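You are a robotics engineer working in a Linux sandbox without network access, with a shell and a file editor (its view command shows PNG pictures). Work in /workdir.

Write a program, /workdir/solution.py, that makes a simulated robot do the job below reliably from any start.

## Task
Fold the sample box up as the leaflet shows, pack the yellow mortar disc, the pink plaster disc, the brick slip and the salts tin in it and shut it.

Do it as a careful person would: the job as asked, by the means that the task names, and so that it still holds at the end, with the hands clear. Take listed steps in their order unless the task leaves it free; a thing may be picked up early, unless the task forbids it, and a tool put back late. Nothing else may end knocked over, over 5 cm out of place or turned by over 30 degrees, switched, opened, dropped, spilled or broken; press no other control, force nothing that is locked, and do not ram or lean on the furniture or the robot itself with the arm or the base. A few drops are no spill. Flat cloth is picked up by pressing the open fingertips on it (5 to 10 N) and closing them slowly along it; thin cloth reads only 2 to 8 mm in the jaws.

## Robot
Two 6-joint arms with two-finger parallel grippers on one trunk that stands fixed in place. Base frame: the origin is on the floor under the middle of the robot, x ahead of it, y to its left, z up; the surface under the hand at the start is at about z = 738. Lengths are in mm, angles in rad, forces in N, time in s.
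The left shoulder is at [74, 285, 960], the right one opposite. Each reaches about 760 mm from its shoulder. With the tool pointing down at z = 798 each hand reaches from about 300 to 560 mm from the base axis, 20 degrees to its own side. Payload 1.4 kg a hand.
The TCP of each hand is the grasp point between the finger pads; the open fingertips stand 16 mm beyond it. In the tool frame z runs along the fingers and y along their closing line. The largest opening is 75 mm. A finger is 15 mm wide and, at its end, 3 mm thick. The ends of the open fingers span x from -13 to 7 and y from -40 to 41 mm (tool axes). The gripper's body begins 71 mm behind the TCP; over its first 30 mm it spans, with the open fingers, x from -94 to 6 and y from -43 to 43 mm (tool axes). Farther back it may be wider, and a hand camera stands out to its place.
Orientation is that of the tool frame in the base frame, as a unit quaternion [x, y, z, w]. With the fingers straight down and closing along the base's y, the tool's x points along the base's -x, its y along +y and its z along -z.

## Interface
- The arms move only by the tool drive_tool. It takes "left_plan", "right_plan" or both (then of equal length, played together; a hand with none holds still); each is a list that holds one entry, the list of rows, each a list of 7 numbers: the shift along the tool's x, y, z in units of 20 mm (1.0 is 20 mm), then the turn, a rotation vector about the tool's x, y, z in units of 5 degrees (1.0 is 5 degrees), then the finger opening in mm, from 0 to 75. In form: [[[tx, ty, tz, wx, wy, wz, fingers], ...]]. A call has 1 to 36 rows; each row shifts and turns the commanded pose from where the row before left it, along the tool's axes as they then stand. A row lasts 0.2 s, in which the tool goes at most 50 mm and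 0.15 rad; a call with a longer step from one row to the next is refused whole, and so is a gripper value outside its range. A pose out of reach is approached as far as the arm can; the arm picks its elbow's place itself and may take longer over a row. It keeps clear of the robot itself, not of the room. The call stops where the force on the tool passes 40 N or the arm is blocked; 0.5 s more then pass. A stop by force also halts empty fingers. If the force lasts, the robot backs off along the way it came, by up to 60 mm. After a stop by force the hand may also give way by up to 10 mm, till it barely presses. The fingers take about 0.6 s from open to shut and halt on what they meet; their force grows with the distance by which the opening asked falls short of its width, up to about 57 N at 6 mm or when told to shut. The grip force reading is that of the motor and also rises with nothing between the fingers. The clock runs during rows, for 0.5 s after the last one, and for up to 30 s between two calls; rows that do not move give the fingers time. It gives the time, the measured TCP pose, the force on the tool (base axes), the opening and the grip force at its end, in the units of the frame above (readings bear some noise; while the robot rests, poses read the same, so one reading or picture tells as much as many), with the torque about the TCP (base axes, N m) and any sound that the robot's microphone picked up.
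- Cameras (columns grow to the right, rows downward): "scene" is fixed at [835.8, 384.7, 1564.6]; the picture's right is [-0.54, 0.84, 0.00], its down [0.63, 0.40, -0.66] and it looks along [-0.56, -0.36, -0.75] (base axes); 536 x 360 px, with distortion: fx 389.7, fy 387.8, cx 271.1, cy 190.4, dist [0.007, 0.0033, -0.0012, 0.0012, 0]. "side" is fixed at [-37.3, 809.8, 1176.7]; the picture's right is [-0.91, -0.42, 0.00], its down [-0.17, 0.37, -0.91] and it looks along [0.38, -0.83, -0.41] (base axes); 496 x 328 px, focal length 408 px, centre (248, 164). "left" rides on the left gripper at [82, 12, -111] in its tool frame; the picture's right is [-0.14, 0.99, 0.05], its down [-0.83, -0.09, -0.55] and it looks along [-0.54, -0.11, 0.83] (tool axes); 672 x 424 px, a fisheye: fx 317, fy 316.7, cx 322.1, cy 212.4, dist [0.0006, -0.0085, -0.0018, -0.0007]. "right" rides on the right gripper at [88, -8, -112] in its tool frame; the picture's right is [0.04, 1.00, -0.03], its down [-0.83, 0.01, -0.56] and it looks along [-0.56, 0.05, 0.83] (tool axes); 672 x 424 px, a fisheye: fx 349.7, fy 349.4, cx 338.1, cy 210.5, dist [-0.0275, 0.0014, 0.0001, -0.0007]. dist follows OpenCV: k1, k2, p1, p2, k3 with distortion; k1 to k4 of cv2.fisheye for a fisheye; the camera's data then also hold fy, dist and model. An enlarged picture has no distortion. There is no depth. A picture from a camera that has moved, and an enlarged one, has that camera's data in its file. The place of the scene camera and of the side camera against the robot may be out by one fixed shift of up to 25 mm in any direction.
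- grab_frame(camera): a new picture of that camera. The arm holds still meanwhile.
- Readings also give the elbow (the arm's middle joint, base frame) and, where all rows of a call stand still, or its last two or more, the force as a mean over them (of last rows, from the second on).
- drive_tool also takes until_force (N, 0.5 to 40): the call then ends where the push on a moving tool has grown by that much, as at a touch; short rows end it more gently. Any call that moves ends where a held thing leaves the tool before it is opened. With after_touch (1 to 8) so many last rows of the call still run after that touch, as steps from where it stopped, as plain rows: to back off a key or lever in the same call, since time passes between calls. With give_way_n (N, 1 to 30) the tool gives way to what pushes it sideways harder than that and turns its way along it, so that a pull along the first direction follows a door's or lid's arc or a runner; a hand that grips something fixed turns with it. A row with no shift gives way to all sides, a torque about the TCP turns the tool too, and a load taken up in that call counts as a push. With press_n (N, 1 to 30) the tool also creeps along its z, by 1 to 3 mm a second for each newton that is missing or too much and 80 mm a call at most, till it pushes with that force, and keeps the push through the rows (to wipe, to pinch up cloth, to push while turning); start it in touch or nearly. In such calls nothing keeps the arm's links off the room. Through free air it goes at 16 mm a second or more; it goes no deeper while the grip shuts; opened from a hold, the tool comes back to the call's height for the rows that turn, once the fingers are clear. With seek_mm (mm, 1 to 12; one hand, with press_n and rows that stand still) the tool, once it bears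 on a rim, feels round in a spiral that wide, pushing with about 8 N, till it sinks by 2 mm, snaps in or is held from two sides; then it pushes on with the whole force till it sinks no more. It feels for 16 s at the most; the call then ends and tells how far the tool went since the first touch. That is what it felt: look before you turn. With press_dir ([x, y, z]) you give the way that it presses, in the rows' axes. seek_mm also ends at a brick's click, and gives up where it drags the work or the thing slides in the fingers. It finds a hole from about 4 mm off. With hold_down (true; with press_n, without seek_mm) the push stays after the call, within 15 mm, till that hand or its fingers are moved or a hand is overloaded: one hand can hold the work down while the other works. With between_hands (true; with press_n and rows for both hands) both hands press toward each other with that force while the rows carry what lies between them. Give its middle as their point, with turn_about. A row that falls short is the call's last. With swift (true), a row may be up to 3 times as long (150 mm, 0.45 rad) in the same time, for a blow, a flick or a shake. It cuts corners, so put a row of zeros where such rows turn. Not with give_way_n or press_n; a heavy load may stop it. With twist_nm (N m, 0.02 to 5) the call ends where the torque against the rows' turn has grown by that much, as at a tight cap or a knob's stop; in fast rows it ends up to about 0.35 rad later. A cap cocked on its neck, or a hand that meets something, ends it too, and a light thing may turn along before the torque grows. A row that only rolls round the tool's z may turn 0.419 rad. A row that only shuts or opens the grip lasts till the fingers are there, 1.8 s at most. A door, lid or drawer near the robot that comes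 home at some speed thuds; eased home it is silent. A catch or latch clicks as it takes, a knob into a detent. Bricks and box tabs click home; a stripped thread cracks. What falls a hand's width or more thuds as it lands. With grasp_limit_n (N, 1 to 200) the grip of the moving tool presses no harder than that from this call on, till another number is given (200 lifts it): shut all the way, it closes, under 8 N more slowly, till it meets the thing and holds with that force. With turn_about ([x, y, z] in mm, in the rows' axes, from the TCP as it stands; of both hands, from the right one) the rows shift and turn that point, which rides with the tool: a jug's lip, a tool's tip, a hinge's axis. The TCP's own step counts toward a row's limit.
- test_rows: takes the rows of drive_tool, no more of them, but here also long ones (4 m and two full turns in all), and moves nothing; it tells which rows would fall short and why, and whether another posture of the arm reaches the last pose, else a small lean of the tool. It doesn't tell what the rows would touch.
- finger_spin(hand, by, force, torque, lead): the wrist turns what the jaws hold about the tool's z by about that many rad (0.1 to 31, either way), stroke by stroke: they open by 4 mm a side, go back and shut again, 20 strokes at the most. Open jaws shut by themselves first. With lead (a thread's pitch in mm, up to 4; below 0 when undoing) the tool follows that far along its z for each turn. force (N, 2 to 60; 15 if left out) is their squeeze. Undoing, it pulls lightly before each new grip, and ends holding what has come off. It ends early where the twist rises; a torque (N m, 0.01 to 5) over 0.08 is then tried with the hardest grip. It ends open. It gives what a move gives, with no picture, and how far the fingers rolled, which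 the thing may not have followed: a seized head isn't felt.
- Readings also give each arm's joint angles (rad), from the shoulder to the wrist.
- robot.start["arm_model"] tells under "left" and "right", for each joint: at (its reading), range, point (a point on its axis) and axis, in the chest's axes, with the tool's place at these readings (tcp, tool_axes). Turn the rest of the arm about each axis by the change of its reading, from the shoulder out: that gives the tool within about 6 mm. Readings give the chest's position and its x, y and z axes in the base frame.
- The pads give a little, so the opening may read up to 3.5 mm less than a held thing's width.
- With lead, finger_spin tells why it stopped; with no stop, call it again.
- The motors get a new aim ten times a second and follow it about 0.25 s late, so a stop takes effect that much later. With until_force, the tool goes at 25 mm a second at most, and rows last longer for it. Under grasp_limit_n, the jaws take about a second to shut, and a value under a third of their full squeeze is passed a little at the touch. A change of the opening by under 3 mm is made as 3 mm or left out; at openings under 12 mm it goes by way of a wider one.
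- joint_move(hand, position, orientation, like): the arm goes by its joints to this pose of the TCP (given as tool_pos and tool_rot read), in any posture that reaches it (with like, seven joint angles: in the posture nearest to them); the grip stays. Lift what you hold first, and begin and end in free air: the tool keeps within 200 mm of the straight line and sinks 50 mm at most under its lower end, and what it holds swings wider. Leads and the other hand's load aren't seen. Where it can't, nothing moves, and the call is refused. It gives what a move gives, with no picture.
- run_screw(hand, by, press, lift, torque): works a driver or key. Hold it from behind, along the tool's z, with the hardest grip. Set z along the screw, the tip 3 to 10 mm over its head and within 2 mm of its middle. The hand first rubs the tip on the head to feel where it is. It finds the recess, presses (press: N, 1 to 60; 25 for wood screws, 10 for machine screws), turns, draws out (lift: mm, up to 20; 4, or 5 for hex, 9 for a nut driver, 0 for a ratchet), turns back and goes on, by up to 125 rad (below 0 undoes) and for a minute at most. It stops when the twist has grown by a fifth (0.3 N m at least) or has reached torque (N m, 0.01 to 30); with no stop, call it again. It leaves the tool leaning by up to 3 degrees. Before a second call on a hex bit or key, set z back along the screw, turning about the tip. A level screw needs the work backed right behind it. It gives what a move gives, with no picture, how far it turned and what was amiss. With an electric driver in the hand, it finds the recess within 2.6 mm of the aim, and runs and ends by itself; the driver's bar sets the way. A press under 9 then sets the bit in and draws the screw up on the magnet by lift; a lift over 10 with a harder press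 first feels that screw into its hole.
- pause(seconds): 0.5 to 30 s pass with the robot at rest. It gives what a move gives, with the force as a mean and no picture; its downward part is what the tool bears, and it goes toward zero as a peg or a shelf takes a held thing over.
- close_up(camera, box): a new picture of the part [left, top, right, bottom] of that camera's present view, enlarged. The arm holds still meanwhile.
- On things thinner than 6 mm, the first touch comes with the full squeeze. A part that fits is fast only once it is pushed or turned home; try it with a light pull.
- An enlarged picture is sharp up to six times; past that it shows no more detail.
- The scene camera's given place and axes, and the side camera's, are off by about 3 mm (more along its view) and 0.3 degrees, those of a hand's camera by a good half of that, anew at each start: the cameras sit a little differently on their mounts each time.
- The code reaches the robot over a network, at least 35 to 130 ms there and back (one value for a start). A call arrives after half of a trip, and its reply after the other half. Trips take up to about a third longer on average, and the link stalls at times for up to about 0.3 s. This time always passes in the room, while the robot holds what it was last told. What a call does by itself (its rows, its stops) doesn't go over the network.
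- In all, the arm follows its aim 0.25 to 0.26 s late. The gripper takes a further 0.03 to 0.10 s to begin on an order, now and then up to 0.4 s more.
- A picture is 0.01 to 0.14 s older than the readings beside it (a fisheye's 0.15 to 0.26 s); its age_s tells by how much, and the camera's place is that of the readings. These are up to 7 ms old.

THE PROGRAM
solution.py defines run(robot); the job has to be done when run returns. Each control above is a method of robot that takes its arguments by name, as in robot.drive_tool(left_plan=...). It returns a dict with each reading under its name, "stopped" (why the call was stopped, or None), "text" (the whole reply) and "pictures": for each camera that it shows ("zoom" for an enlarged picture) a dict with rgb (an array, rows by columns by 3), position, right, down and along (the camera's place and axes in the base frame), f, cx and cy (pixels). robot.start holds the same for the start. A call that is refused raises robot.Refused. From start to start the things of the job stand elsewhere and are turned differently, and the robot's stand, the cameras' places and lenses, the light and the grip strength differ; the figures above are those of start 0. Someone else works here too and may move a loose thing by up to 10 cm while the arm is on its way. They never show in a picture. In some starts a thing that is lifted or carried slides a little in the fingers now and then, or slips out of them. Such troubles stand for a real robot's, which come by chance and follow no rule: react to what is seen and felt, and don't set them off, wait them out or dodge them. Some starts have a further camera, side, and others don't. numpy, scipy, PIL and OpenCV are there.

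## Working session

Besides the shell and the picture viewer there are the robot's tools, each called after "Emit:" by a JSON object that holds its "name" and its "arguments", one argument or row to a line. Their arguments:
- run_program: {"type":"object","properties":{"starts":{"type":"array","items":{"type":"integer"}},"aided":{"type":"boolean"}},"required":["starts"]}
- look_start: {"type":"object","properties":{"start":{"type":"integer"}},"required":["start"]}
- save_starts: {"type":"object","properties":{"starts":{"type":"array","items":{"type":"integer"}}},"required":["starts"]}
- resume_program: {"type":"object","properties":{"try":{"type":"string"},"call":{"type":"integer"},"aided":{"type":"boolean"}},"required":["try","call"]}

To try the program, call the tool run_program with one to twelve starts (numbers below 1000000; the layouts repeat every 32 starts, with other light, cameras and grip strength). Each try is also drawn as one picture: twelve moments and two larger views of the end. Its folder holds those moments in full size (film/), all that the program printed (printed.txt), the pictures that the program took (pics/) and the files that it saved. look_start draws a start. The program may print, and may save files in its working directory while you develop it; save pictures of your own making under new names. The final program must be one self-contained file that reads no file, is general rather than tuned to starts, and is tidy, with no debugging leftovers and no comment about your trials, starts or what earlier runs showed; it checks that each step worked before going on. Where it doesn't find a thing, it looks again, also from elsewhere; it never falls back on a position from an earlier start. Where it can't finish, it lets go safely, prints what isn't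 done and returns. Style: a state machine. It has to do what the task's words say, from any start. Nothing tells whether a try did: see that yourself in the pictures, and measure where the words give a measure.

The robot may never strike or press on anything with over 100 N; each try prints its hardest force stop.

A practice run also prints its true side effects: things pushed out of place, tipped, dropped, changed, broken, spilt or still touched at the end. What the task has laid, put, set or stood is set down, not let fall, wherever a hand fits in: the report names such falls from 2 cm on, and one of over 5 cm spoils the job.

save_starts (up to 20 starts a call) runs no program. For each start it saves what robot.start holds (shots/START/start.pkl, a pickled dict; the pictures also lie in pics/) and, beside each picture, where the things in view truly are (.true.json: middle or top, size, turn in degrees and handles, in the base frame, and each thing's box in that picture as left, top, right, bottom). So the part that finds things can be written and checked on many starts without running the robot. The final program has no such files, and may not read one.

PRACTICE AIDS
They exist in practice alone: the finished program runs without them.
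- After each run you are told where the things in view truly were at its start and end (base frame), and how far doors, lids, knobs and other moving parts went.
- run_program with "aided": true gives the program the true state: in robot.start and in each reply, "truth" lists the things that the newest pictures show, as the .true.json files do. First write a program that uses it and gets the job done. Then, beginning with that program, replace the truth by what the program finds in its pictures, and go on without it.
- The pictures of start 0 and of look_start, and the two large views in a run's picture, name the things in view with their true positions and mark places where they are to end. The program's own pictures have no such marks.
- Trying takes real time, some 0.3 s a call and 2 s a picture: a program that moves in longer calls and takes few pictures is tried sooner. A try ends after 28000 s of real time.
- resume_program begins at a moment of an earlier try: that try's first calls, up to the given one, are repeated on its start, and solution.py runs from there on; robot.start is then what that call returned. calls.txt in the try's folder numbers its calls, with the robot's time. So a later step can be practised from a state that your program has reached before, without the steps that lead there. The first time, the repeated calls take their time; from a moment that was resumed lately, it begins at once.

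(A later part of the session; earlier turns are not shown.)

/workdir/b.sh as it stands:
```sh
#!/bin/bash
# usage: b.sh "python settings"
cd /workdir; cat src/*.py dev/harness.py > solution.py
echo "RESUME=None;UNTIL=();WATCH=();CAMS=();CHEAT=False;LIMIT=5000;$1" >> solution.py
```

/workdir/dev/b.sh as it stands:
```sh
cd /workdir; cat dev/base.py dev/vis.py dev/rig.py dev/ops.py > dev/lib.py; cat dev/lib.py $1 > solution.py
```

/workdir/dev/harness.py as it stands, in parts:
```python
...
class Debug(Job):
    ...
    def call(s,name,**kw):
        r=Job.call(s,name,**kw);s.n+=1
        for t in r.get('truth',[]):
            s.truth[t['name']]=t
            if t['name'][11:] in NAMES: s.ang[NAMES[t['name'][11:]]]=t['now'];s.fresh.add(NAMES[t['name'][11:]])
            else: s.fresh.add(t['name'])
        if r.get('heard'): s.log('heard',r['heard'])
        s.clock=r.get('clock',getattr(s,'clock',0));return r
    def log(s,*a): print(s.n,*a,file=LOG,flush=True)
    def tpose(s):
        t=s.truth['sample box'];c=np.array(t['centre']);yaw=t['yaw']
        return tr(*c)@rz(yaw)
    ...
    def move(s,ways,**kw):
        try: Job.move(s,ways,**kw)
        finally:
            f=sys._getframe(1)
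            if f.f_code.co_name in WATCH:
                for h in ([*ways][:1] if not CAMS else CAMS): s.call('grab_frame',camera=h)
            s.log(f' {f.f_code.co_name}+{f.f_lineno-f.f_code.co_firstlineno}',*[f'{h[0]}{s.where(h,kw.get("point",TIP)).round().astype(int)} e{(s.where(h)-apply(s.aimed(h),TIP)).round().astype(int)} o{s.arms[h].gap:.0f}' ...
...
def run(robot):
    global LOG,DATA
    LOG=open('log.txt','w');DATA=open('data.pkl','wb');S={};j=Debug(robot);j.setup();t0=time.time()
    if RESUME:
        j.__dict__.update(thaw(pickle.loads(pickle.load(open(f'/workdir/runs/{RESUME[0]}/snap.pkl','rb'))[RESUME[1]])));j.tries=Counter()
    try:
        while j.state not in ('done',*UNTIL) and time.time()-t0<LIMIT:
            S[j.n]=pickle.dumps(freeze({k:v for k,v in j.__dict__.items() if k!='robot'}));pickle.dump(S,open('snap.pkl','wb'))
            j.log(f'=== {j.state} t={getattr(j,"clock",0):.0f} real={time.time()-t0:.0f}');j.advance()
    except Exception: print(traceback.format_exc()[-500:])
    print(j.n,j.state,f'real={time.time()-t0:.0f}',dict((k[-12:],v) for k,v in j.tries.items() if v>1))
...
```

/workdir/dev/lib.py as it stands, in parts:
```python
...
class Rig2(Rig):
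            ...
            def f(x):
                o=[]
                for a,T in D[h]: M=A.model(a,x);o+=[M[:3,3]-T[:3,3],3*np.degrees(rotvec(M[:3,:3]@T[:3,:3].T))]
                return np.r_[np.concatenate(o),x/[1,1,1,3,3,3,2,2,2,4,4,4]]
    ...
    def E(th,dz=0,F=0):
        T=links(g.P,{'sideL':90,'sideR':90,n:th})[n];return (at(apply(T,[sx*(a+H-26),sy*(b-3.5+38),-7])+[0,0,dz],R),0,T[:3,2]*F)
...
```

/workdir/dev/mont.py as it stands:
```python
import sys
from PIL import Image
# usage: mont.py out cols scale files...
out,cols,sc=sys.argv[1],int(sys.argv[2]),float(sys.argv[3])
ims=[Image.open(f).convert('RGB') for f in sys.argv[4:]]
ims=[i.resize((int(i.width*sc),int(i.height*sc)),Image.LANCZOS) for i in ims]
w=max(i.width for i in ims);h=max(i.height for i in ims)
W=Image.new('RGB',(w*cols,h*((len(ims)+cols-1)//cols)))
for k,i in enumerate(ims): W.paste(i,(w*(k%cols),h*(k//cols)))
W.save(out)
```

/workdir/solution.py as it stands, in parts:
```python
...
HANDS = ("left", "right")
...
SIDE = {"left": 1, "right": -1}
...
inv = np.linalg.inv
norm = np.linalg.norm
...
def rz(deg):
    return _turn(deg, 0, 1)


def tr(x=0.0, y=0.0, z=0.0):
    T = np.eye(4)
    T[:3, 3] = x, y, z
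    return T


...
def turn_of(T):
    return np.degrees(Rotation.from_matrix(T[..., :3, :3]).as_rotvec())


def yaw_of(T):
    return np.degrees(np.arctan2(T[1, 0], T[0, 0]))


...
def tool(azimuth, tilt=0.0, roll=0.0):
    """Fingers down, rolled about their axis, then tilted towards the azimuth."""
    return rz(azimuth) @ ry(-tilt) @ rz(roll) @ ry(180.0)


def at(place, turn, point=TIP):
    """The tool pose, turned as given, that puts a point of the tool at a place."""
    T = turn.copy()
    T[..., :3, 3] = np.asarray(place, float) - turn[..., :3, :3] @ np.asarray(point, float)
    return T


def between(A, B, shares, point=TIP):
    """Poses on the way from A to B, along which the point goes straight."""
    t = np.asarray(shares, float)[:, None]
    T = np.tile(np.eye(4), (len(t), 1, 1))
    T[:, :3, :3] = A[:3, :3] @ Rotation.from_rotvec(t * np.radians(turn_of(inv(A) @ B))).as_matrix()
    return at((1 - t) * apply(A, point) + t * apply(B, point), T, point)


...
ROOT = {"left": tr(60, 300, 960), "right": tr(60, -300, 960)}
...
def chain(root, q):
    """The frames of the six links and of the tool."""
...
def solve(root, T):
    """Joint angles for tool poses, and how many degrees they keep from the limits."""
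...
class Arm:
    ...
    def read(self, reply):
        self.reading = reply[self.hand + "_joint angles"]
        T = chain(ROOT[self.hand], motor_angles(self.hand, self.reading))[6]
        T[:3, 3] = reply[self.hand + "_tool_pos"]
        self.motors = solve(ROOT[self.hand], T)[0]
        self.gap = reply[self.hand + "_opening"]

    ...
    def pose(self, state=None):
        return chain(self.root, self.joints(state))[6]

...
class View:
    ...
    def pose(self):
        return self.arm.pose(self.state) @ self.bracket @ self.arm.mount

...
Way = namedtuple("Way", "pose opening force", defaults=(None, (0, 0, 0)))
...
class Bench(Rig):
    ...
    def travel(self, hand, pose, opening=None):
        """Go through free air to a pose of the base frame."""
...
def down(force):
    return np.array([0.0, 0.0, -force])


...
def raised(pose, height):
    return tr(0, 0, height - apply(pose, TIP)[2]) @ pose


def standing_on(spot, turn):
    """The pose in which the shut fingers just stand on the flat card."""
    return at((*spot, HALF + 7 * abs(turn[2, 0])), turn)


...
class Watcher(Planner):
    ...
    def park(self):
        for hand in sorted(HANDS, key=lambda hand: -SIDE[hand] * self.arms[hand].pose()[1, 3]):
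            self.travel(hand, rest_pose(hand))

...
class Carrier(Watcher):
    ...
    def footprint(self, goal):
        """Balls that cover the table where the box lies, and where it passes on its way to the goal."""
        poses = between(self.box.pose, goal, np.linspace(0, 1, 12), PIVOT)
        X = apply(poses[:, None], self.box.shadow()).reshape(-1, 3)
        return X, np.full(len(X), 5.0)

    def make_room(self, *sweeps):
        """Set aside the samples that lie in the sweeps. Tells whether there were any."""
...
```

Emit:
{"name": "run_program", "arguments": {
  "starts": [0,1,10],
  "aided": true
}}

```text
start 0: the program ran to its end; ended at 444 s after 266 calls; force stops 0; side effects: none; picture: runs/061_start0/film.png
truly, at the start (base frame, mm): sample box middle [411.0, 42.0, 740.0], turned 15.0 degrees; yellow mortar disc middle [455.0, -254.0, 747.0], turned 60.0 degrees; sample box inside top [411.0, 44.0, 741.0], turned 15.0 degrees; pink plaster disc middle [247.0, -174.0, 747.0], turned -177.0 degrees; brick slip middle [371.0, -262.0, 747.0], turned 89.0 degrees; salts tin middle [307.0, -386.0, 748.0], turned 97.0 degrees; sample box left side middle [290.0, 10.0, 740.0], turned to 0.0 degrees (shut 90.0, open 0.0); sample box left back ear middle [261.0, 122.0, 740.0], turned to 0.0 degrees (shut 90.0, open 0.0); sample box left front ear middle [319.0, -101.0, 740.0], turned to -0.0 degrees (shut 90.0, open 0.0); sample box back wall middle [381.0, 156.0, 740.0], turned to -0.0 degrees (shut 90.0, open 0.0); sample box front wall middle [441.0, -71.0, 740.0], turned to -0.0 degrees (shut 90.0, open 0.0); sample box left lid wing middle [241.0, 239.0, 740.0], turned to 0.0 degrees (shut 90.0, open 0.0); sample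 box wall top middle [449.0, -102.0, 740.0], turned to -0.0 degrees (shut 90.0, open 0.0); sample box inner wall middle [457.0, -132.0, 740.0], turned to -0.0 degrees (shut 90.0, open 0.0); sample box lid middle [353.0, 264.0, 740.0], turned to 0.0 degrees (shut 90.0, open 0.0); sample box right side middle [533.0, 74.0, 740.0], turned to 0.0 degrees (shut 90.0, open 0.0)
truly, at the end (base frame, mm): sample box middle [428.0, 40.0, 740.0], turned 10.0 degrees; yellow mortar disc middle [455.0, -254.0, 747.0], turned 60.0 degrees; sample box inside top [427.0, 42.0, 741.0], turned 10.0 degrees; pink plaster disc middle [247.0, -174.0, 747.0], turned -177.0 degrees; brick slip middle [351.0, -476.0, 747.0], turned 58.0 degrees; salts tin middle [307.0, -386.0, 748.0], turned 97.0 degrees; sample box left side middle [316.0, 21.0, 763.0], turned to 54.5 degrees (shut 90.0, open 0.0); sample box left front ear middle [335.0, -92.0, 763.0], turned to 0.0 degrees (shut 90.0, open 0.0); sample box lid middle [390.0, 267.0, 740.0], turned to 0.1 degrees (shut 90.0, open 0.0); sample box back wall middle [408.0, 156.0, 740.0], turned to -0.1 degrees (shut 90.0, open 0.0); sample box front wall middle [447.0, -76.0, 740.0], turned to 0.0 degrees (shut 90.0, open 0.0); sample box left back ear middle [297.0, 135.0, 763.0], turned to 0.0 degrees (shut 90.0, open 0.0); sample box wall top middle [452.0, -106.0, 740.0], turned to 0.4 degrees (shut 90.0, open 0.0); sample box right lid wing middle [502.0, 290.0, 740.0], turned to 0.0 degrees (shut 90.0, open 0.0); sample box left lid wing middle [276.0, 251.0, 740.0], turned to 0.0 degrees (shut 90.0, open 0.0); sample box inner wall middle [458.0, -137.0, 740.0], turned to -0.0 degrees (shut 90.0, open 0.0)
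truly, parts that move: sample box left side turns from 90 (shut) to 0 (open) degrees: 0 at the start, 0 to 96 on the way, 54.5 at the end; sample box left back ear turns from 90 (shut) to 0 (open) degrees: 0 at the start, 0 to 0 on the way, 0 at the end; sample box left front ear turns from 90 (shut) to 0 (open) degrees: -0 at the start, -0 to -0 on the way, 0 at the end; sample box back wall turns from 90 (shut) to 0 (open) degrees: -0 at the start, -0.3 to 0.1 on the way, -0.1 at the end; sample box front wall turns from 90 (shut) to 0 (open) degrees: -0 at the start, -0 to 0.1 on the way, 0 at the end; sample box left lid wing turns from 90 (shut) to 0 (open) degrees: 0 at the start, 0 to 0 on the way, 0 at the end; sample box wall top turns from 90 (shut) to 0 (open) degrees: -0 at the start, -0 to 0.4 on the way, 0.4 at the end; sample box inner wall turns from 90 (shut) to 0 (open) degrees: -0 at the start, -0 to -0 on the way, -0 at the end
sides: the sideL doesn't fold over
sides: the sideL doesn't fold over
sides: the sideL doesn't fold over
sides: the sideL doesn't fold over
sides: the sideL doesn't fold over
elf.flanges(("sideL", "sideR"), 86) else "ears"
                      ~~~~~~~~~~~~^^^^^^^^^^^^^^^^^^^^^^^^
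  File "solution.py", line 1836, in flanges
    self.fold_flange(name, 10 * min(3, self.attempt("folding the " + name, 5, self.box.family(name))))
                                       ~~~~~~~~~~~~^^^^^^^^^^^^^^^^^^^^^^^^^^^^^^^^^^^^^^^^^^^^^^^^^
  File "solution.py", line 1825, in attempt
    raise GiveUp(f"{what} failed {limit} times")
<run_path>.GiveUp: folding the sideL failed 5 times

266 sides real=357 {'ng the sideL': 6}

start 1: the program ran to its end; ended at 1357 s after 456 calls; force stops 0; side effects: the hand isn't clear of post box; picture: runs/061_start1/film.png
truly, at the start (base frame, mm): sample box middle [336.0, 193.0, 741.0], turned 17.0 degrees; yellow mortar disc middle [358.0, -335.0, 749.0], turned 167.0 degrees; sample box inside top [336.0, 194.0, 743.0], turned 17.0 degrees; pink plaster disc middle [448.0, -155.0, 749.0], turned -20.0 degrees; brick slip middle [455.0, 5.0, 752.0], turned 9.0 degrees; salts tin middle [271.0, -141.0, 750.0], turned -53.0 degrees; sample box front wall middle [372.0, 76.0, 741.0], turned to -0.0 degrees (shut 90.0, open 0.0); sample box left front ear middle [260.0, 46.0, 742.0], turned to -0.0 degrees (shut 90.0, open 0.0); sample box wall top middle [381.0, 47.0, 741.0], turned to -0.0 degrees (shut 90.0, open 0.0); sample box inner wall middle [390.0, 18.0, 741.0], turned to -0.0 degrees (shut 90.0, open 0.0); sample box left side middle [225.0, 158.0, 742.0], turned to -0.0 degrees (shut 90.0, open 0.0); sample box right front ear middle [482.0, 114.0, 741.0], turned to 0.0 degrees (shut 90.0, open 0.0); sample box right side middle [447.0, 227.0, 741.0], turned to 0.0 degrees (shut 90.0, open 0.0); sample box back wall middle [300.0, 309.0, 741.0], turned to 0.0 degrees (shut 90.0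, open 0.0); sample box left back ear middle [190.0, 273.0, 742.0], turned to -0.0 degrees (shut 90.0, open 0.0); sample box right back ear middle [412.0, 341.0, 741.0], turned to 0.0 degrees (shut 90.0, open 0.0)
truly, at the end (base frame, mm): sample box middle [345.0, 158.0, 742.0], turned 6.0 degrees; yellow mortar disc middle [358.0, -335.0, 749.0], turned 167.0 degrees; sample box inside top [345.0, 159.0, 743.0], turned 6.0 degrees; pink plaster disc middle [448.0, -155.0, 749.0], turned -20.0 degrees; brick slip middle [428.0, -397.0, 749.0], turned -51.0 degrees; salts tin middle [277.0, -394.0, 750.0], turned -115.0 degrees; sample box left side middle [230.0, 145.0, 742.0], turned to 0.0 degrees (shut 90.0, open 0.0); sample box back wall middle [332.0, 279.0, 741.0], turned to 0.0 degrees (shut 90.0, open 0.0); sample box left front ear middle [243.0, 28.0, 742.0], turned to 0.0 degrees (shut 90.0, open 0.0); sample box right back ear middle [448.0, 289.0, 742.0], turned to 0.0 degrees (shut 90.0, open 0.0); sample box left back ear middle [217.0, 265.0, 742.0], turned to 0.0 degrees (shut 90.0, open 0.0); sample box front wall middle [358.0, 37.0, 742.0], turned to -0.0 degrees (shut 90.0, open 0.0); sample box lid middle [320.0, 394.0, 741.0], turned to -0.0 degrees (shut 90.0, open 0.0); sample box right side middle [461.0, 170.0, 742.0], turned to 0.0 degrees (shut 90.0, open 0.0); sample box wall top middle [362.0, 6.0, 742.0], turned to 0.1 degrees (shut 90.0, open 0.0); sample box right lid wing middle [424.0, 409.0, 742.0], turned to 0.1 degrees (shut 90.0, open 0.0)
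truly, parts that move: sample box front wall turns from 90 (shut) to 0 (open) degrees: -0 at the start, -0.1 to -0 on the way, -0 at the end; sample box left front ear turns from 90 (shut) to 0 (open) degrees: -0 at the start, -0 to -0 on the way, 0 at the end; sample box wall top turns from 90 (shut) to 0 (open) degrees: -0 at the start, -0 to 0.4 on the way, 0.1 at the end; sample box inner wall turns from 90 (shut) to 0 (open) degrees: -0 at the start, -0 to -0 on the way, 0 at the end; sample box left side turns from 90 (shut) to 0 (open) degrees: -0 at the start, -0 to -0 on the way, 0 at the end; sample box right front ear turns from 90 (shut) to 0 (open) degrees: 0 at the start, 0 to 0 on the way, 0 at the end; sample box right side turns from 90 (shut) to 0 (open) degrees: 0 at the start, 0 to 0 on the way, 0 at the end; sample box back wall turns from 90 (shut) to 0 (open) degrees: 0 at the start, -0.1 to 0 on the way, 0 at the end
sides: left hand out of reach, approached as far as the arm can: row 10 (row 10: the arm would meet the robot's body; short by 4.0 mm and 0.017 rad)
sides: right hand out of reach, approached as far as the arm can: row 8 (row 8: the arm would meet the robot's body; short by 21.0 mm and 0.07 rad)
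sides: right hand out of reach, approached as far as the arm can: row 7 (row 7: the arm would meet the robot's body; short by 18.0 mm and 0.052 rad)
sides: right hand out of reach, approached as far as the arm can: row 5 (row 5: the arm would meet the robot's body; short by 5.0 mm and 0.017 rad)
^^^^^^^^^^^^^^^^^^^^^^^^^^^^^^^^^^^^^^^^^^^^^^^^^^^^^^^^^^^^^^^^
  File "solution.py", line 1963, in move
    try: Job.move(s,ways,**kw)
         ~~~~~~~~^^^^^^^^^^^^^
  File "solution.py", line 919, in move
    self.play(tracks, **options)
    ~~~~~~~~~^^^^^^^^^^^^^^^^^^^
  File "solution.py", line 463, in play
    raise Trouble(fault)
<run_path>.Trouble: right hand out of reach, approached as far as the arm can: row 1 (row 1: the arm would meet the robot's body; short by 6.0 mm and 0.017 rad)

456 sides real=1377 {'ng the sideL': 4}

start 10: the program ran to its end; ended at 469 s after 302 calls; force stops 0; side effects: none; picture: runs/061_start10/film.png
truly, at the start (base frame, mm): sample box middle [485.0, 269.0, 747.0], turned 14.0 degrees; yellow mortar disc middle [704.0, 51.0, 754.0], turned -86.0 degrees; sample box inside top [485.0, 270.0, 748.0], turned 14.0 degrees; pink plaster disc middle [478.0, -128.0, 754.0], turned 21.0 degrees; brick slip middle [542.0, 0.0, 755.0], turned 13.0 degrees; salts tin middle [417.0, 14.0, 755.0], turned 43.0 degrees; sample box left side middle [371.0, 239.0, 747.0], turned to 0.0 degrees (shut 90.0, open 0.0); sample box left front ear middle [400.0, 126.0, 747.0], turned to -0.0 degrees (shut 90.0, open 0.0); sample box left back ear middle [341.0, 353.0, 747.0], turned to 0.0 degrees (shut 90.0, open 0.0); sample box front wall middle [515.0, 154.0, 747.0], turned to -0.0 degrees (shut 90.0, open 0.0);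 sample box wall top middle [522.0, 126.0, 747.0], turned to -0.0 degrees (shut 90.0, open 0.0); sample box inner wall middle [529.0, 99.0, 747.0], turned to -0.0 degrees (shut 90.0, open 0.0); sample box back wall middle [456.0, 383.0, 747.0], turned to -0.0 degrees (shut 90.0, open 0.0); sample box left lid wing middle [322.0, 469.0, 747.0], turned to 0.0 degrees (shut 90.0, open 0.0); sample box right side middle [600.0, 298.0, 747.0], turned to 0.0 degrees (shut 90.0, open 0.0); sample box lid middle [428.0, 492.0, 747.0], turned to 0.0 degrees (shut 90.0, open 0.0)
truly, at the end (base frame, mm): sample box middle [491.0, 229.0, 747.0], turned 0.0 degrees; yellow mortar disc middle [704.0, 51.0, 754.0], turned -86.0 degrees; sample box inside top [491.0, 230.0, 748.0], turned 0.0 degrees; pink plaster disc middle [536.0, -221.0, 754.0], turned 22.0 degrees; brick slip middle [608.0, -171.0, 755.0], turned -13.0 degrees; salts tin middle [440.0, -228.0, 755.0], turned 13.0 degrees; sample box left front ear middle [383.0, 112.0, 767.0], turned to 0.0 degrees (shut 90.0, open 0.0); sample box left side middle [383.0, 229.0, 767.0], turned to 53.0 degrees (shut 90.0, open 0.0); sample box left back ear middle [384.0, 347.0, 767.0], turned to 0.0 degrees (shut 90.0, open 0.0); sample box front wall middle [491.0, 111.0, 747.0], turned to -0.0 degrees (shut 90.0, open 0.0); sample box lid middle [492.0, 460.0, 747.0], turned to 0.0 degrees (shut 90.0, open 0.0); sample box back wall middle [492.0, 347.0, 747.0], turned to -0.0 degrees (shut 90.0, open 0.0); sample box wall top middle [491.0, 82.0, 747.0], turned to 0.5 degrees (shut 90.0, open 0.0); sample box left lid wing middle [384.0, 464.0, 747.0], turned to 0.0 degrees (shut 90.0, open 0.0); sample box inner wall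 middle [491.0, 53.0, 747.0], turned to -0.0 degrees (shut 90.0, open 0.0); sample box right lid wing middle [600.0, 463.0, 747.0], turned to 0.0 degrees (shut 90.0, open 0.0)
truly, parts that move: sample box left side turns from 90 (shut) to 0 (open) degrees: 0 at the start, 0 to 93.5 on the way, 53 at the end; sample box left front ear turns from 90 (shut) to 0 (open) degrees: -0 at the start, -0 to -0 on the way, 0 at the end; sample box left back ear turns from 90 (shut) to 0 (open) degrees: 0 at the start, 0 to 0 on the way, 0 at the end; sample box front wall turns from 90 (shut) to 0 (open) degrees: -0 at the start, -0 to 1.4 on the way, -0 at the end; sample box wall top turns from 90 (shut) to 0 (open) degrees: -0 at the start, -0 to 0.5 on the way, 0.5 at the end; sample box inner wall turns from 90 (shut) to 0 (open) degrees: -0 at the start, -0 to -0 on the way, -0 at the end; sample box back wall turns from 90 (shut) to 0 (open) degrees: -0 at the start, -1.8 to -0 on the way, -0 at the end; sample box left lid wing turns from 90 (shut) to 0 (open) degrees: 0 at the start, 0 to 0 on the way, 0 at the end
sides: the sideL doesn't fold over
sides: the sideL doesn't fold over
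sides: the sideL doesn't fold over
sides: the sideL doesn't fold over
sides: the sideL doesn't fold over
elf.flanges(("sideL", "sideR"), 86) else "ears"
                      ~~~~~~~~~~~~^^^^^^^^^^^^^^^^^^^^^^^^
  File "solution.py", line 1836, in flanges
    self.fold_flange(name, 10 * min(3, self.attempt("folding the " + name, 5, self.box.family(name))))
                                       ~~~~~~~~~~~~^^^^^^^^^^^^^^^^^^^^^^^^^^^^^^^^^^^^^^^^^^^^^^^^^
  File "solution.py", line 1825, in attempt
    raise GiveUp(f"{what} failed {limit} times")
<run_path>.GiveUp: folding the sideL failed 5 times

302 sides real=449 {'ng the sideL': 6}
```

```bash
cd /workdir && head -62 runs/061_start0/log.txt | cut -c1-170; grep -v '^ ' runs/061_start1/log.txt | head -50 | cut -c1-150
```

```text
0 === survey t=0 real=0
27 samples yello [ 452. -250.] pink  [ 245. -173.] brick [ 368. -259.] salts [ 306. -381.]
72 size [195.3 178.9  55.6   8.1   0.6] [408.8  44.5 742.8] 15 {'yello': array([ 452., -250.]), 'pink ': array([ 245., -173.]), 'brick': array([ 368., -259.]), 'salts': a
72 === sides t=150 real=96
72 plan 2.3 left [409.  45.] 15 here 1s
76 samples brick [ 372. -259.]/[ 370. -260.]
77  transfer+2 r[-120 -282    2] e[-2 -1 -1] o63 
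78  transfer+3 r[-119 -282    2] e[-1 -1 -1] o46 
79  transfer+7 r[-190 -487   22] e[-2  1 -4] o46 
80  transfer+8 r[-189 -486    2] e[-3  0 -1] o46 
81  transfer+14 r[-190 -485    0] e[-3  1 -3] o57 
82  rise+6 r[-187 -488   77] e[-1 -2 -3] o57 
82 plan 2.3 left [409.  45.] 15 here 1s
87 track [409.  45.] 15 | 
88  take_hold+5 r[ -46 -134    4] e[-1 -1  0] o0 
90  pinch_up+4 l[-115   21   -2] e[-2  3 -2] o75 
92  pinch_up+6 l[-110   22   -2] e[-2  4 -2] o61 
94  pinch_up+10 l[-101   23    3] e[-9  5 -1] o52 sideL=39
96  pinch_up+12 l[-94  19   8] e[1 1 0] o75 sideL=15
98  pinch_up+14 l[-125   19    6] e[ 0  1 -2] o75 
99  fold_flange+10 l[-149   21   -1] e[3 3 1] o75 
100  fold_flange+20 l[-139   23   14] e[5 5 0] o75 sideL=31 box[ 6. -3. -2.]
101  fold_flange+20 l[-129   25   21] e[ 1  6 -4] o75 sideL=40 box[11. -5. -4.]
102  fold_flange+20 l[-122   26   25] e[-4  7 -4] o75 sideL=46 box[14. -6. -5.]
103  fold_flange+20 l[-117   26   29] e[-8  7 -3] o75 sideL=52 box[14. -6. -5.]
104  fold_flange+20 l[-112   25   33] e[-8  7 -1] o75 sideL=58 box[14. -6. -5.]
105  fold_flange+20 l[-106   25   36] e[-8  6  0] o75 sideL=66 box[14. -6. -5.]
106  fold_flange+20 l[-97  24  40] e[-5  6  2] o75 sideL=76 box[14. -6. -5.]
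107  fold_flange+20 l[-90  23  39] e[-5  5  1] o75 sideL=84 box[14. -6. -5.]
108  fold_flange+20 l[-83  22  40] e[-5  4  4] o75 sideL=91 box[14. -6. -5.]
109  fold_flange+20 l[-79  22  38] e[-8  4  4] o75 sideL=96 box[14. -6. -5.]
110  fold_flange+20 l[-79  24  31] e[-11   6  -1] o75  box[14. -6. -5.]
111  fold_flange+20 l[-80  24  25] e[-11   6  -2] o75  box[14. -6. -5.]
112  fold_flange+20 l[-81  25  22] e[-13   7  -2] o75  box[14. -6. -5.]
113  fold_flange+20 l[-80  25  22] e[-14   7  -1] o75  box[14. -6. -5.]
114  fold_flange+20 l[-80  25  22] e[-14   7   0] o75  box[14. -6. -5.]
115  fold_flange+20 l[-80  25  22] e[-14   7  -1] o75  box[14. -6. -5.]
116  fold_flange+20 l[-80  25  22] e[-14   7  -1] o75  box[14. -6. -5.]
117  fold_flange+20 l[-80  25  22] e[-14   7  -1] o75  box[14. -6. -5.]
!! sides: the sideL doesn't fold over
118  let_go+5 l[-51  26  21] e[-9  1  1] o75 sideL=85 box[14. -6. -5.]
119  rise+6 l[-48  21  80] e[-5 -4 -1] o75 sideL=54 box[14. -6. -5.]
120  let_go+5 r[ -44 -134    5] e[-1  2  0] o0  box[14. -6. -5.]
121  rise+6 r[ -45 -136   79] e[-1  0 -2] o0  box[14. -6. -5.]
126 track [424.  43.] 10 sideL:54/54 feL:0/0 beL:0/0 | 
126 === sides t=238 real=171
126 plan 2.3 left [424.  43.] 10 here 1s
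131 track [424.  43.] 10 | 
132  take_hold+5 r[ -44 -135    5] e[ 1 -2  1] o0 
133  fold_flange+9 l[-124   17   63] e[ 0 -1 -2] o75 
134  fold_flange+10 l[-130   14    0] e[22 -4  3] o75 
135  fold_flange+20 l[-101   12    8] e[25 -6  2] o75 sideL=82
136  fold_flange+20 l[-99  13   8] e[-4 -5  0] o75 sideL=87
137  fold_flange+20 l[-99  13   8] e[-5 -5  0] o75 
138  fold_flange+20 l[-99  13   8] e[-6 -5  0] o75 
139  fold_flange+20 l[-99  13   8] e[-6 -5  0] o75 
140  fold_flange+20 l[-99  13   8] e[-6 -5  0] o75 
141  fold_flange+20 l[-99  13   8] e[-6 -5  0] o75 
142  fold_flange+20 l[-99  13   8] e[-6 -5  0] o75 
143  fold_flange+20 l[-99  13   8] e[-6 -5  0] o75 
144  fold_flange+20 l[-99  13   8] e[-6 -5  0] o75 
145  fold_flange+20 l[-99  13   8] e[-6 -5  0] o75 
0 === survey t=0 real=0
27 samples yello [ 356. -336.] pink  [ 444. -158.] brick [455.  -2.] salts [ 271. -142.]
71 size [177.5 188.3  54.4   8.4   1.8] [338.7 187.6 743.7] 17 {'yello': array([ 356., -336.]), 'pink ': array([ 444., -158.]), 'brick': array([455., 
71 === sides t=141 real=91
71 plan 0.8 left [370. 200.] 0 MOVE 24s
75 samples brick [457.  -1.]/[457.  -1.]
76  transfer+2 r[  55 -216    3] e[-1 -2 -2] o63 
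77  transfer+3 r[  55 -215    1] e[-1 -1 -4] o50 
79  transfer+7 r[ -85 -589   25] e[-4  1 -4] o50 
80  transfer+8 r[ -86 -587    0] e[-4  1 -6] o49 
81  transfer+14 r[ -86 -587   -1] e[-4  1 -6] o60 
82  rise+6 r[ -83 -588   77] e[-1  0 -2] o60 
82 plan 0.8 left [370. 200.] 0 MOVE 24s
87 track [339. 187.] 17 | 
88  drag+16 l[ -4 188   2] e[-4  0 -1] o0 r[  -3 -118    3] e[-3  1 -1] o0 
89  drag+24 l[ 88 186  65] e[1 3 0] o0 r[   0 -113   63] e[ 1 -2 -2] o0  box[16.  2. -6.]
94 track [354. 194.] 11 | 
94 plan 1.1 left [370. 200.] 0 MOVE 21s
99 track [354. 194.] 11 | 
100  drag+16 l[ -3 189   2] e[-3  0 -1] o0 r[  -1 -118    2] e[-1  1 -1] o0 
101  drag+24 l[ 51 190  63] e[-1  1 -2] o0 r[  -3 -117   62] e[ 2 -3 -3] o0  box[ 3.  0. -1.]
106 track [357. 195.] 10 | 
106 plan 1.1 left [370. 200.] 0 MOVE 18s
111 track [357. 195.] 10 | 
112  drag+16 l[ -4 188   2] e[-4 -1 -1] o0 r[   0 -118    3] e[ 0  1 -1] o0 
113  drag+24 l[ 45 189  64] e[-1  0 -1] o0 r[  -4 -117   62] e[ 2 -3 -3] o0 
118 track [359. 195.] 9 | 
118 plan 1.1 left [370. 200.] 0 MOVE 19s
123 track [359. 195.] 9 | 
124  drag+16 l[ -4 189   2] e[-4  1 -1] o0 r[   0 -118    3] e[ 0  1 -1] o0 
125  drag+24 l[ 39 192  64] e[-2  2 -1] o0 r[  -4 -117   62] e[ 2 -3 -3] o0 
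130 track [359. 195.] 9 | 
130 plan 1.1 left [370. 200.] 0 MOVE 19s
135 track [359. 195.] 9 | 
136  drag+16 l[ -5 189   2] e[-5  0 -1] o0 r[   1 -118    2] e[ 1  1 -1] o0 
137  drag+24 l[ 38 192  63] e[-3  2 -2] o0 r[  -4 -118   61] e[ 2 -4 -4] o0 
142 track [360. 195.] 9 | 
142 plan 1.1 left [370. 200.] 0 MOVE 19s
147 track [360. 195.] 9 | 
148  drag+16 l[ -5 189   2] e[-5  0 -1] o0 r[   0 -117    2] e[ 0  2 -1] o0 
149  drag+24 l[ 38 191  63] e[-2  1 -2] o0 r[  -5 -116   62] e[ 2 -2 -3] o0 
154 track [362. 195.] 8 | 
154 plan -4.4 left [362. 195.] 8 here 0s
158 samples salts None/[ 338. -120.]
161 samples salts [ 338. -120.]/[ 338. -120.]
165 samples salts [ 337. -119.]/[ 338. -120.]
166  transfer+2 r[ -67 -308   -1] e[ 0 -1 -3] o66 
167  transfer+3 r[ -67 -308   -2] e[-1 -1 -4] o48 
168  transfer+7 r[-162 -577   25] e[-2  1 -3] o48 
169  transfer+8 r[-165 -574   -1] e[-6  2 -5] o48 
```

```bash
cd /workdir && grep -B5 -A1 '^!!' runs/061_start1/log.txt | cut -c1-130 | head -30; tail -4 runs/061_start1/log.txt | cut -c1-130; grep -E "drag\+24|plan |track" runs/061_start10/log.txt | head -12 | cut -c1-130;  grep -A18 take_hold runs/061_start10/log.txt | head -19 | cut -c1-130
```

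```text
171  rise+6 r[-162 -577   77] e[-3  0 -3] o59 
171 plan -4.4 left [362. 195.] 8 here 0s
177 track [362. 195.] 8 | 
178  take_hold+5 r[ -46 -135    5] e[-1  2  0] o0 
180  pinch_up+4 l[-109    1   -1] e[0 0 0] o75 
!! sides: left hand out of reach, approached as far as the arm can: row 10 (row 10: the arm would meet the robot's body; short by 
181  let_go+5 l[-121    1   -2] e[0 0 0] o75 
--
263 track [365. 153.] 6 | 
263 plan 0.2 right [365. 153.] 6 here 1s
268 track [365. 153.] 6 | 
269  take_hold+5 l[45 82  4] e[0 0 0] o0 
271  pinch_up+4 r[-105  -22    1] e[0 0 0] o75 
!! sides: right hand out of reach, approached as far as the arm can: row 8 (row 8: the arm would meet the robot's body; short by 2
272  let_go+5 l[38 83  0] e[-1  0  0] o0 
--
354 track [361. 151.] 5 | 
354 plan -1.1 right [361. 151.] 5 here 1s
359 track [361. 151.] 5 | 
360  take_hold+5 l[45 83  3] e[ 0  1 -1] o0 
362  pinch_up+4 r[-105  -19    1] e[0 0 0] o75 
!! sides: right hand out of reach, approached as far as the arm can: row 7 (row 7: the arm would meet the robot's body; short by 1
363  let_go+5 l[39 84 -1] e[0 0 0] o0 
--
445 track [357. 150.] 5 | 
445 plan -2.4 right [357. 150.] 5 here 1s
450 track [357. 150.] 5 | 
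451  take_hold+5 l[44 83  3] e[-1  1 -1] o0 
453  pinch_up+4 r[-104  -20    2] e[0 0 0] o75 
!! sides: right hand out of reach, approached as far as the arm can: row 5 (row 5: the arm would meet the robot's body; short by 5
    raise Trouble(fault)
<run_path>.Trouble: right hand out of reach, approached as far as the arm can: row 1 (row 1: the arm would meet the robot's body; 

!! 456 sides real=1377 {'ng the sideL': 4}
72 plan 2.7 left [477. 269.] 14 here 0s
82 plan 2.7 left [477. 269.] 14 here 0s
87 track [477. 269.] 14 | 
126 track [503. 261.] 5 sideL:22/22 feL:0/0 beL:0/0 | 
126 plan 2.3 left [503. 261.] 5 here 0s
131 track [503. 261.] 5 | 
161 track [507. 259.] 4 sideL:53/53 feL:0/0 beL:0/0 | 
161 plan 2.1 left [507. 259.] 4 here 0s
166 track [507. 259.] 4 | 
196 track [508. 260.] 4 sideL:53/53 feL:0/0 beL:0/0 | 
196 plan 2.1 left [508. 260.] 4 here 0s
201 track [508. 260.] 4 | 
88  take_hold+5 r[ -47 -128    2] e[-2  3 -2] o0 
90  pinch_up+4 l[-108   18   -2] e[-3  0 -3] o71 
92  pinch_up+6 l[-101   18   -2] e[-1  0 -2] o56 
94  pinch_up+10 l[-97  19   3] e[-10   1   0] o48 sideL=40
96  pinch_up+12 l[-89  16   8] e[ 0 -2  0] o75 sideL=16
98  pinch_up+14 l[-121   17    8] e[-1 -1  0] o75 
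99  fold_flange+10 l[-139   17   -1] e[ 4 -1  0] o75 
100  fold_flange+20 l[-128   20   11] e[ 6  1 -1] o75 sideL=30 box[ 9. -5. -3.]
101  fold_flange+20 l[-119   21   17] e[ 0  2 -4] o75 sideL=35 box[14. -9. -5.]
102  fold_flange+20 l[-116   21   19] e[-6  3 -5] o75 sideL=38 box[ 17. -10.  -6.]
103  fold_flange+20 l[-115   21   20] e[-9  3 -6] o75  box[ 18. -11.  -6.]
104  fold_flange+20 l[-114   21   21] e[-9  3 -5] o75 sideL=39 back=-2 box[ 18. -12.  -6.]
105  fold_flange+20 l[-112   21   22] e[-9  3 -5] o75  box[ 20. -12.  -7.]
106  fold_flange+20 l[-111   21   23] e[-10   3  -5] o75  box[ 20. -12.  -7.]
107  fold_flange+20 l[-110   22   24] e[-10   4  -4] o75 sideL=41 box[ 21. -12.  -7.]
108  fold_flange+20 l[-110   22   24] e[-11   3  -5] o75  box[ 21. -12.  -7.]
109  fold_flange+20 l[-109   22   24] e[-10   4  -5] o75  box[ 21. -14.  -8.]
110  fold_flange+20 l[-108   22   24] e[-10   4  -4] o75  box[ 22. -14.  -8.]
111  fold_flange+20 l[-107   22   24] e[-11   4  -4] o75  box[ 23. -14.  -8.]
```

```bash
cd /workdir && ls runs/061_start1/film | tail -4; python3 dev/mont.py dev/m.png 2 0.9 $(ls runs/061_start1/film/* | tail -2)
```

```text
08_733s.png
09_905s.png
10_1233s.png
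11_1357s.png
```

View /workdir/dev/m.png

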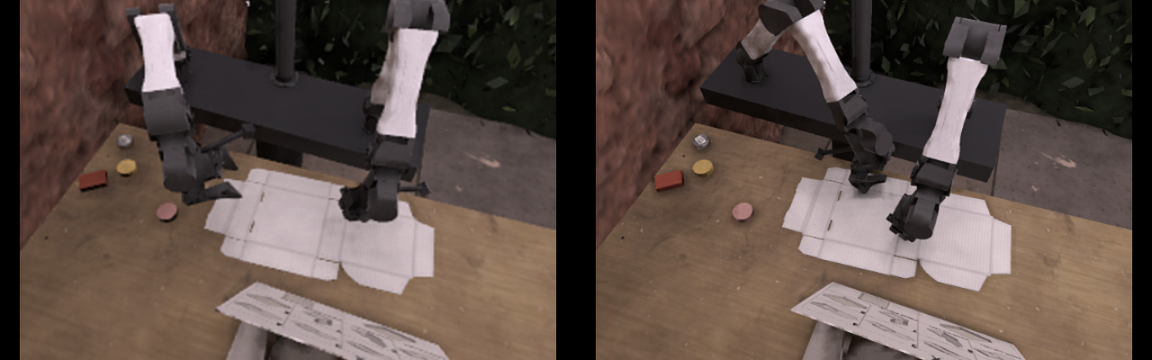

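```bash
cd /workdir && python3 - <<'E'
s=open('dev/harness.py').read()
s=s.replace("    try:\n        while j.state","    try:\n        if 'EXP' in globals(): EXP(j)\n        while j.state")
s=s.replace("traceback.format_exc()[-500:]","repr(sys.exc_info()[1])[:200],[f'{f.name}:{f.lineno}' for f in traceback.extract_tb(sys.exc_info()[2])][2:]")
open('dev/harness.py','w').write(s)
E
cat > dev/x.py <<'E'
def EXP(j):
    import re
    j.state='done';j.make_room(j.footprint(j.box.pose@tr(20,-10)));j.park();rng=np.random.default_rng(0);out=[]
    for h in HANDS:
        for i in range(70):
            s=SIDE[h];R=tool(rng.uniform(-100,100),rng.uniform(-45,45),rng.uniform(-60,60));y=s*rng.uniform(-60,300);z=rng.uniform(660,820)
            P=np.array([at((x,y,z),R) for x in np.arange(380,140,-8)]);q,m=solve(ROOT[h],P);k=np.argmin(np.r_[m>1,False])
            if k<12: continue
            P=P[:k];Q=np.vstack([between(chain(ROOT[h],j.arms[h].command)[6],P[0],np.linspace(0,1,6))[:-1],P]);d=inv(Q[:-1])@Q[1:]
            try: r=j.call('test_rows',**{h+'_plan':[np.c_[d[:,:3,3]/20,turn_of(d)/5,[75]*len(d)].tolist()]})
            except Trouble as e: j.log(e);continue
            out.append((h,Q,r['text']))
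    pickle.dump(out,open('body.pkl','wb'))
    h='left'
    def seen(tag):
        B=j.box.pose;j.call('grab_frame',camera=h);P=j.G@j.tpose();j.box.pose=tr(*P[:2,3],B[2,3])@rz(yaw_of(P));E=inv(B)@j.box.pose;j.log('##',tag,E[:2,3],round(yaw_of(E)))
    for tilt,o,N in ((0,0,6),(0,0,15),(0,75,6),(0,75,15),(15,0,6),(30,0,6),(-15,0,6)):
        T=standing_on((0,80),tool(0,tilt));j.travel(h,j.box.pose@raised(T,30),o)
        for d in ((30,0,0),(0,30,0),(-30,-30,0)):
            d=np.array(d,float);F=down(N)+.4*N*d/norm(d)
            j.move({h:[Way(raised(T,10),o),Way(T),Way(T,o,down(N)),Way(T,o,F),Way(tr(*d)@T,o,F),Way(tr(*d)@T,o,down(N/2)),Way(tr(*d)@T),Way(tr(*d)@raised(T,15))]},step=8);seen((tilt,o,N,d))
    b=j.box
    for p,az,d in (((-b.a-b.H-9,70),0,(40,0,0)),((b.a+b.H+15,70),0,(-40,0,0))):
        T=at((*p,-1.5),tool(az,0))@tr(0,0,0);T=tr(-5*np.sign(d[0]))@T;d=np.array(d,float)
        try:
            j.travel(h,j.box.pose@raised(T,30),75)
            j.move({h:[Way(T,75),Way(T,75,down(2)),Way(tr(*d)@T,75,down(2)),Way(tr(*d)@raised(T,25))]},step=8);seen(('push',d))
        except Trouble as e: j.log('##',e)
E
./b.sh "CHEAT=True;RESUME=('061_start1',71)"; cat dev/x.py >> solution.py
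```

```text
(no output)
```

Emit:
{"name": "resume_program", "arguments": {
  "try": "061_start1",
  "call": 71,
  "aided": true
}}

```text
start 1: the program ran to its end; ended at 243 s after 155 calls; force stops 0; side effects: post box is still touched; picture: runs/062_start1/film.png
truly, at the start (base frame, mm): sample box middle [336.0, 193.0, 741.0], turned 17.0 degrees; yellow mortar disc middle [358.0, -335.0, 749.0], turned 167.0 degrees; sample box inside top [336.0, 194.0, 743.0], turned 17.0 degrees; pink plaster disc middle [448.0, -155.0, 749.0], turned -20.0 degrees; brick slip middle [455.0, 5.0, 752.0], turned 9.0 degrees; salts tin middle [271.0, -141.0, 750.0], turned -53.0 degrees; sample box front wall middle [372.0, 76.0, 741.0], turned to -0.0 degrees (shut 90.0, open 0.0); sample box left front ear middle [260.0, 46.0, 742.0], turned to -0.0 degrees (shut 90.0, open 0.0); sample box wall top middle [381.0, 47.0, 741.0], turned to -0.0 degrees (shut 90.0, open 0.0); sample box inner wall middle [390.0, 18.0, 741.0], turned to -0.0 degrees (shut 90.0, open 0.0); sample box left side middle [225.0, 158.0, 742.0], turned to -0.0 degrees (shut 90.0, open 0.0); sample box right front ear middle [482.0, 114.0, 741.0], turned to 0.0 degrees (shut 90.0, open 0.0); sample box right side middle [447.0, 227.0, 741.0], turned to 0.0 degrees (shut 90.0, open 0.0); sample box back wall middle [300.0, 309.0, 741.0], turned to 0.0 degrees (shut 90.0, open 0.0); sample box left back ear middle [190.0, 273.0, 742.0], turned to -0.0 degrees (shut 90.0, open 0.0); sample box right back ear middle [412.0, 341.0, 741.0], turned to 0.0 degrees (shut 90.0, open 0.0)
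truly, at the end (base frame, mm): sample box middle [339.0, 204.0, 741.0], turned 17.0 degrees; yellow mortar disc middle [358.0, -335.0, 749.0], turned 167.0 degrees; sample box inside top [338.0, 206.0, 743.0], turned 17.0 degrees; pink plaster disc middle [448.0, -155.0, 749.0], turned -20.0 degrees; brick slip middle [428.0, -397.0, 749.0], turned -51.0 degrees; salts tin middle [271.0, -141.0, 750.0], turned -53.0 degrees; sample box back wall middle [303.0, 320.0, 741.0], turned to 0.0 degrees (shut 90.0, open 0.0); sample box left back ear middle [192.0, 284.0, 742.0], turned to 0.0 degrees (shut 90.0, open 0.0); sample box left side middle [228.0, 169.0, 742.0], turned to 0.0 degrees (shut 90.0, open 0.0); sample box right back ear middle [414.0, 353.0, 742.0], turned to 0.0 degrees (shut 90.0, open 0.0); sample box right side middle [450.0, 239.0, 742.0], turned to 0.0 degrees (shut 90.0, open 0.0); sample box lid middle [268.0, 431.0, 741.0], turned to -0.0 degrees (shut 90.0, open 0.0); sample box left lid wing middle [166.0, 403.0, 742.0], turned to 0.0 degrees (shut 90.0, open 0.0); sample box front wall middle [375.0, 88.0, 742.0], turned to 0.0 degrees (shut 90.0, open 0.0); sample box right lid wing middle [368.0, 466.0, 742.0], turned to 0.0 degrees (shut 90.0, open 0.0); sample box left front ear middle [263.0, 57.0, 742.0], turned to 0.0 degrees (shut 90.0, open 0.0)
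truly, parts that move: sample box front wall turns from 90 (shut) to 0 (open) degrees: -0 at the start, -0 to 0.1 on the way, 0 at the end; sample box left front ear turns from 90 (shut) to 0 (open) degrees: -0 at the start, -0 to -0 on the way, 0 at the end; sample box wall top turns from 90 (shut) to 0 (open) degrees: -0 at the start, -0 to -0 on the way, -0 at the end; sample box inner wall turns from 90 (shut) to 0 (open) degrees: -0 at the start, -0 to -0 on the way, 0 at the end; sample box left side turns from 90 (shut) to 0 (open) degrees: -0 at the start, -0 to -0 on the way, 0 at the end; sample box right front ear turns from 90 (shut) to 0 (open) degrees: 0 at the start, 0 to 0 on the way, 0 at the end; sample box right side turns from 90 (shut) to 0 (open) degrees: 0 at the start, 0 to 0 on the way, 0 at the end; sample box back wall turns from 90 (shut) to 0 (open) degrees: 0 at the start, 0 to 0 on the way, 0 at the end
Trouble("left hand out of reach, approached as far as the arm can: row 12 (row 12: the arm would meet the robot's body; short by 6.0 mm and 0.0 rad)") ['move:1963', 'move:919', 'play:463']
226 done real=111 {}
```

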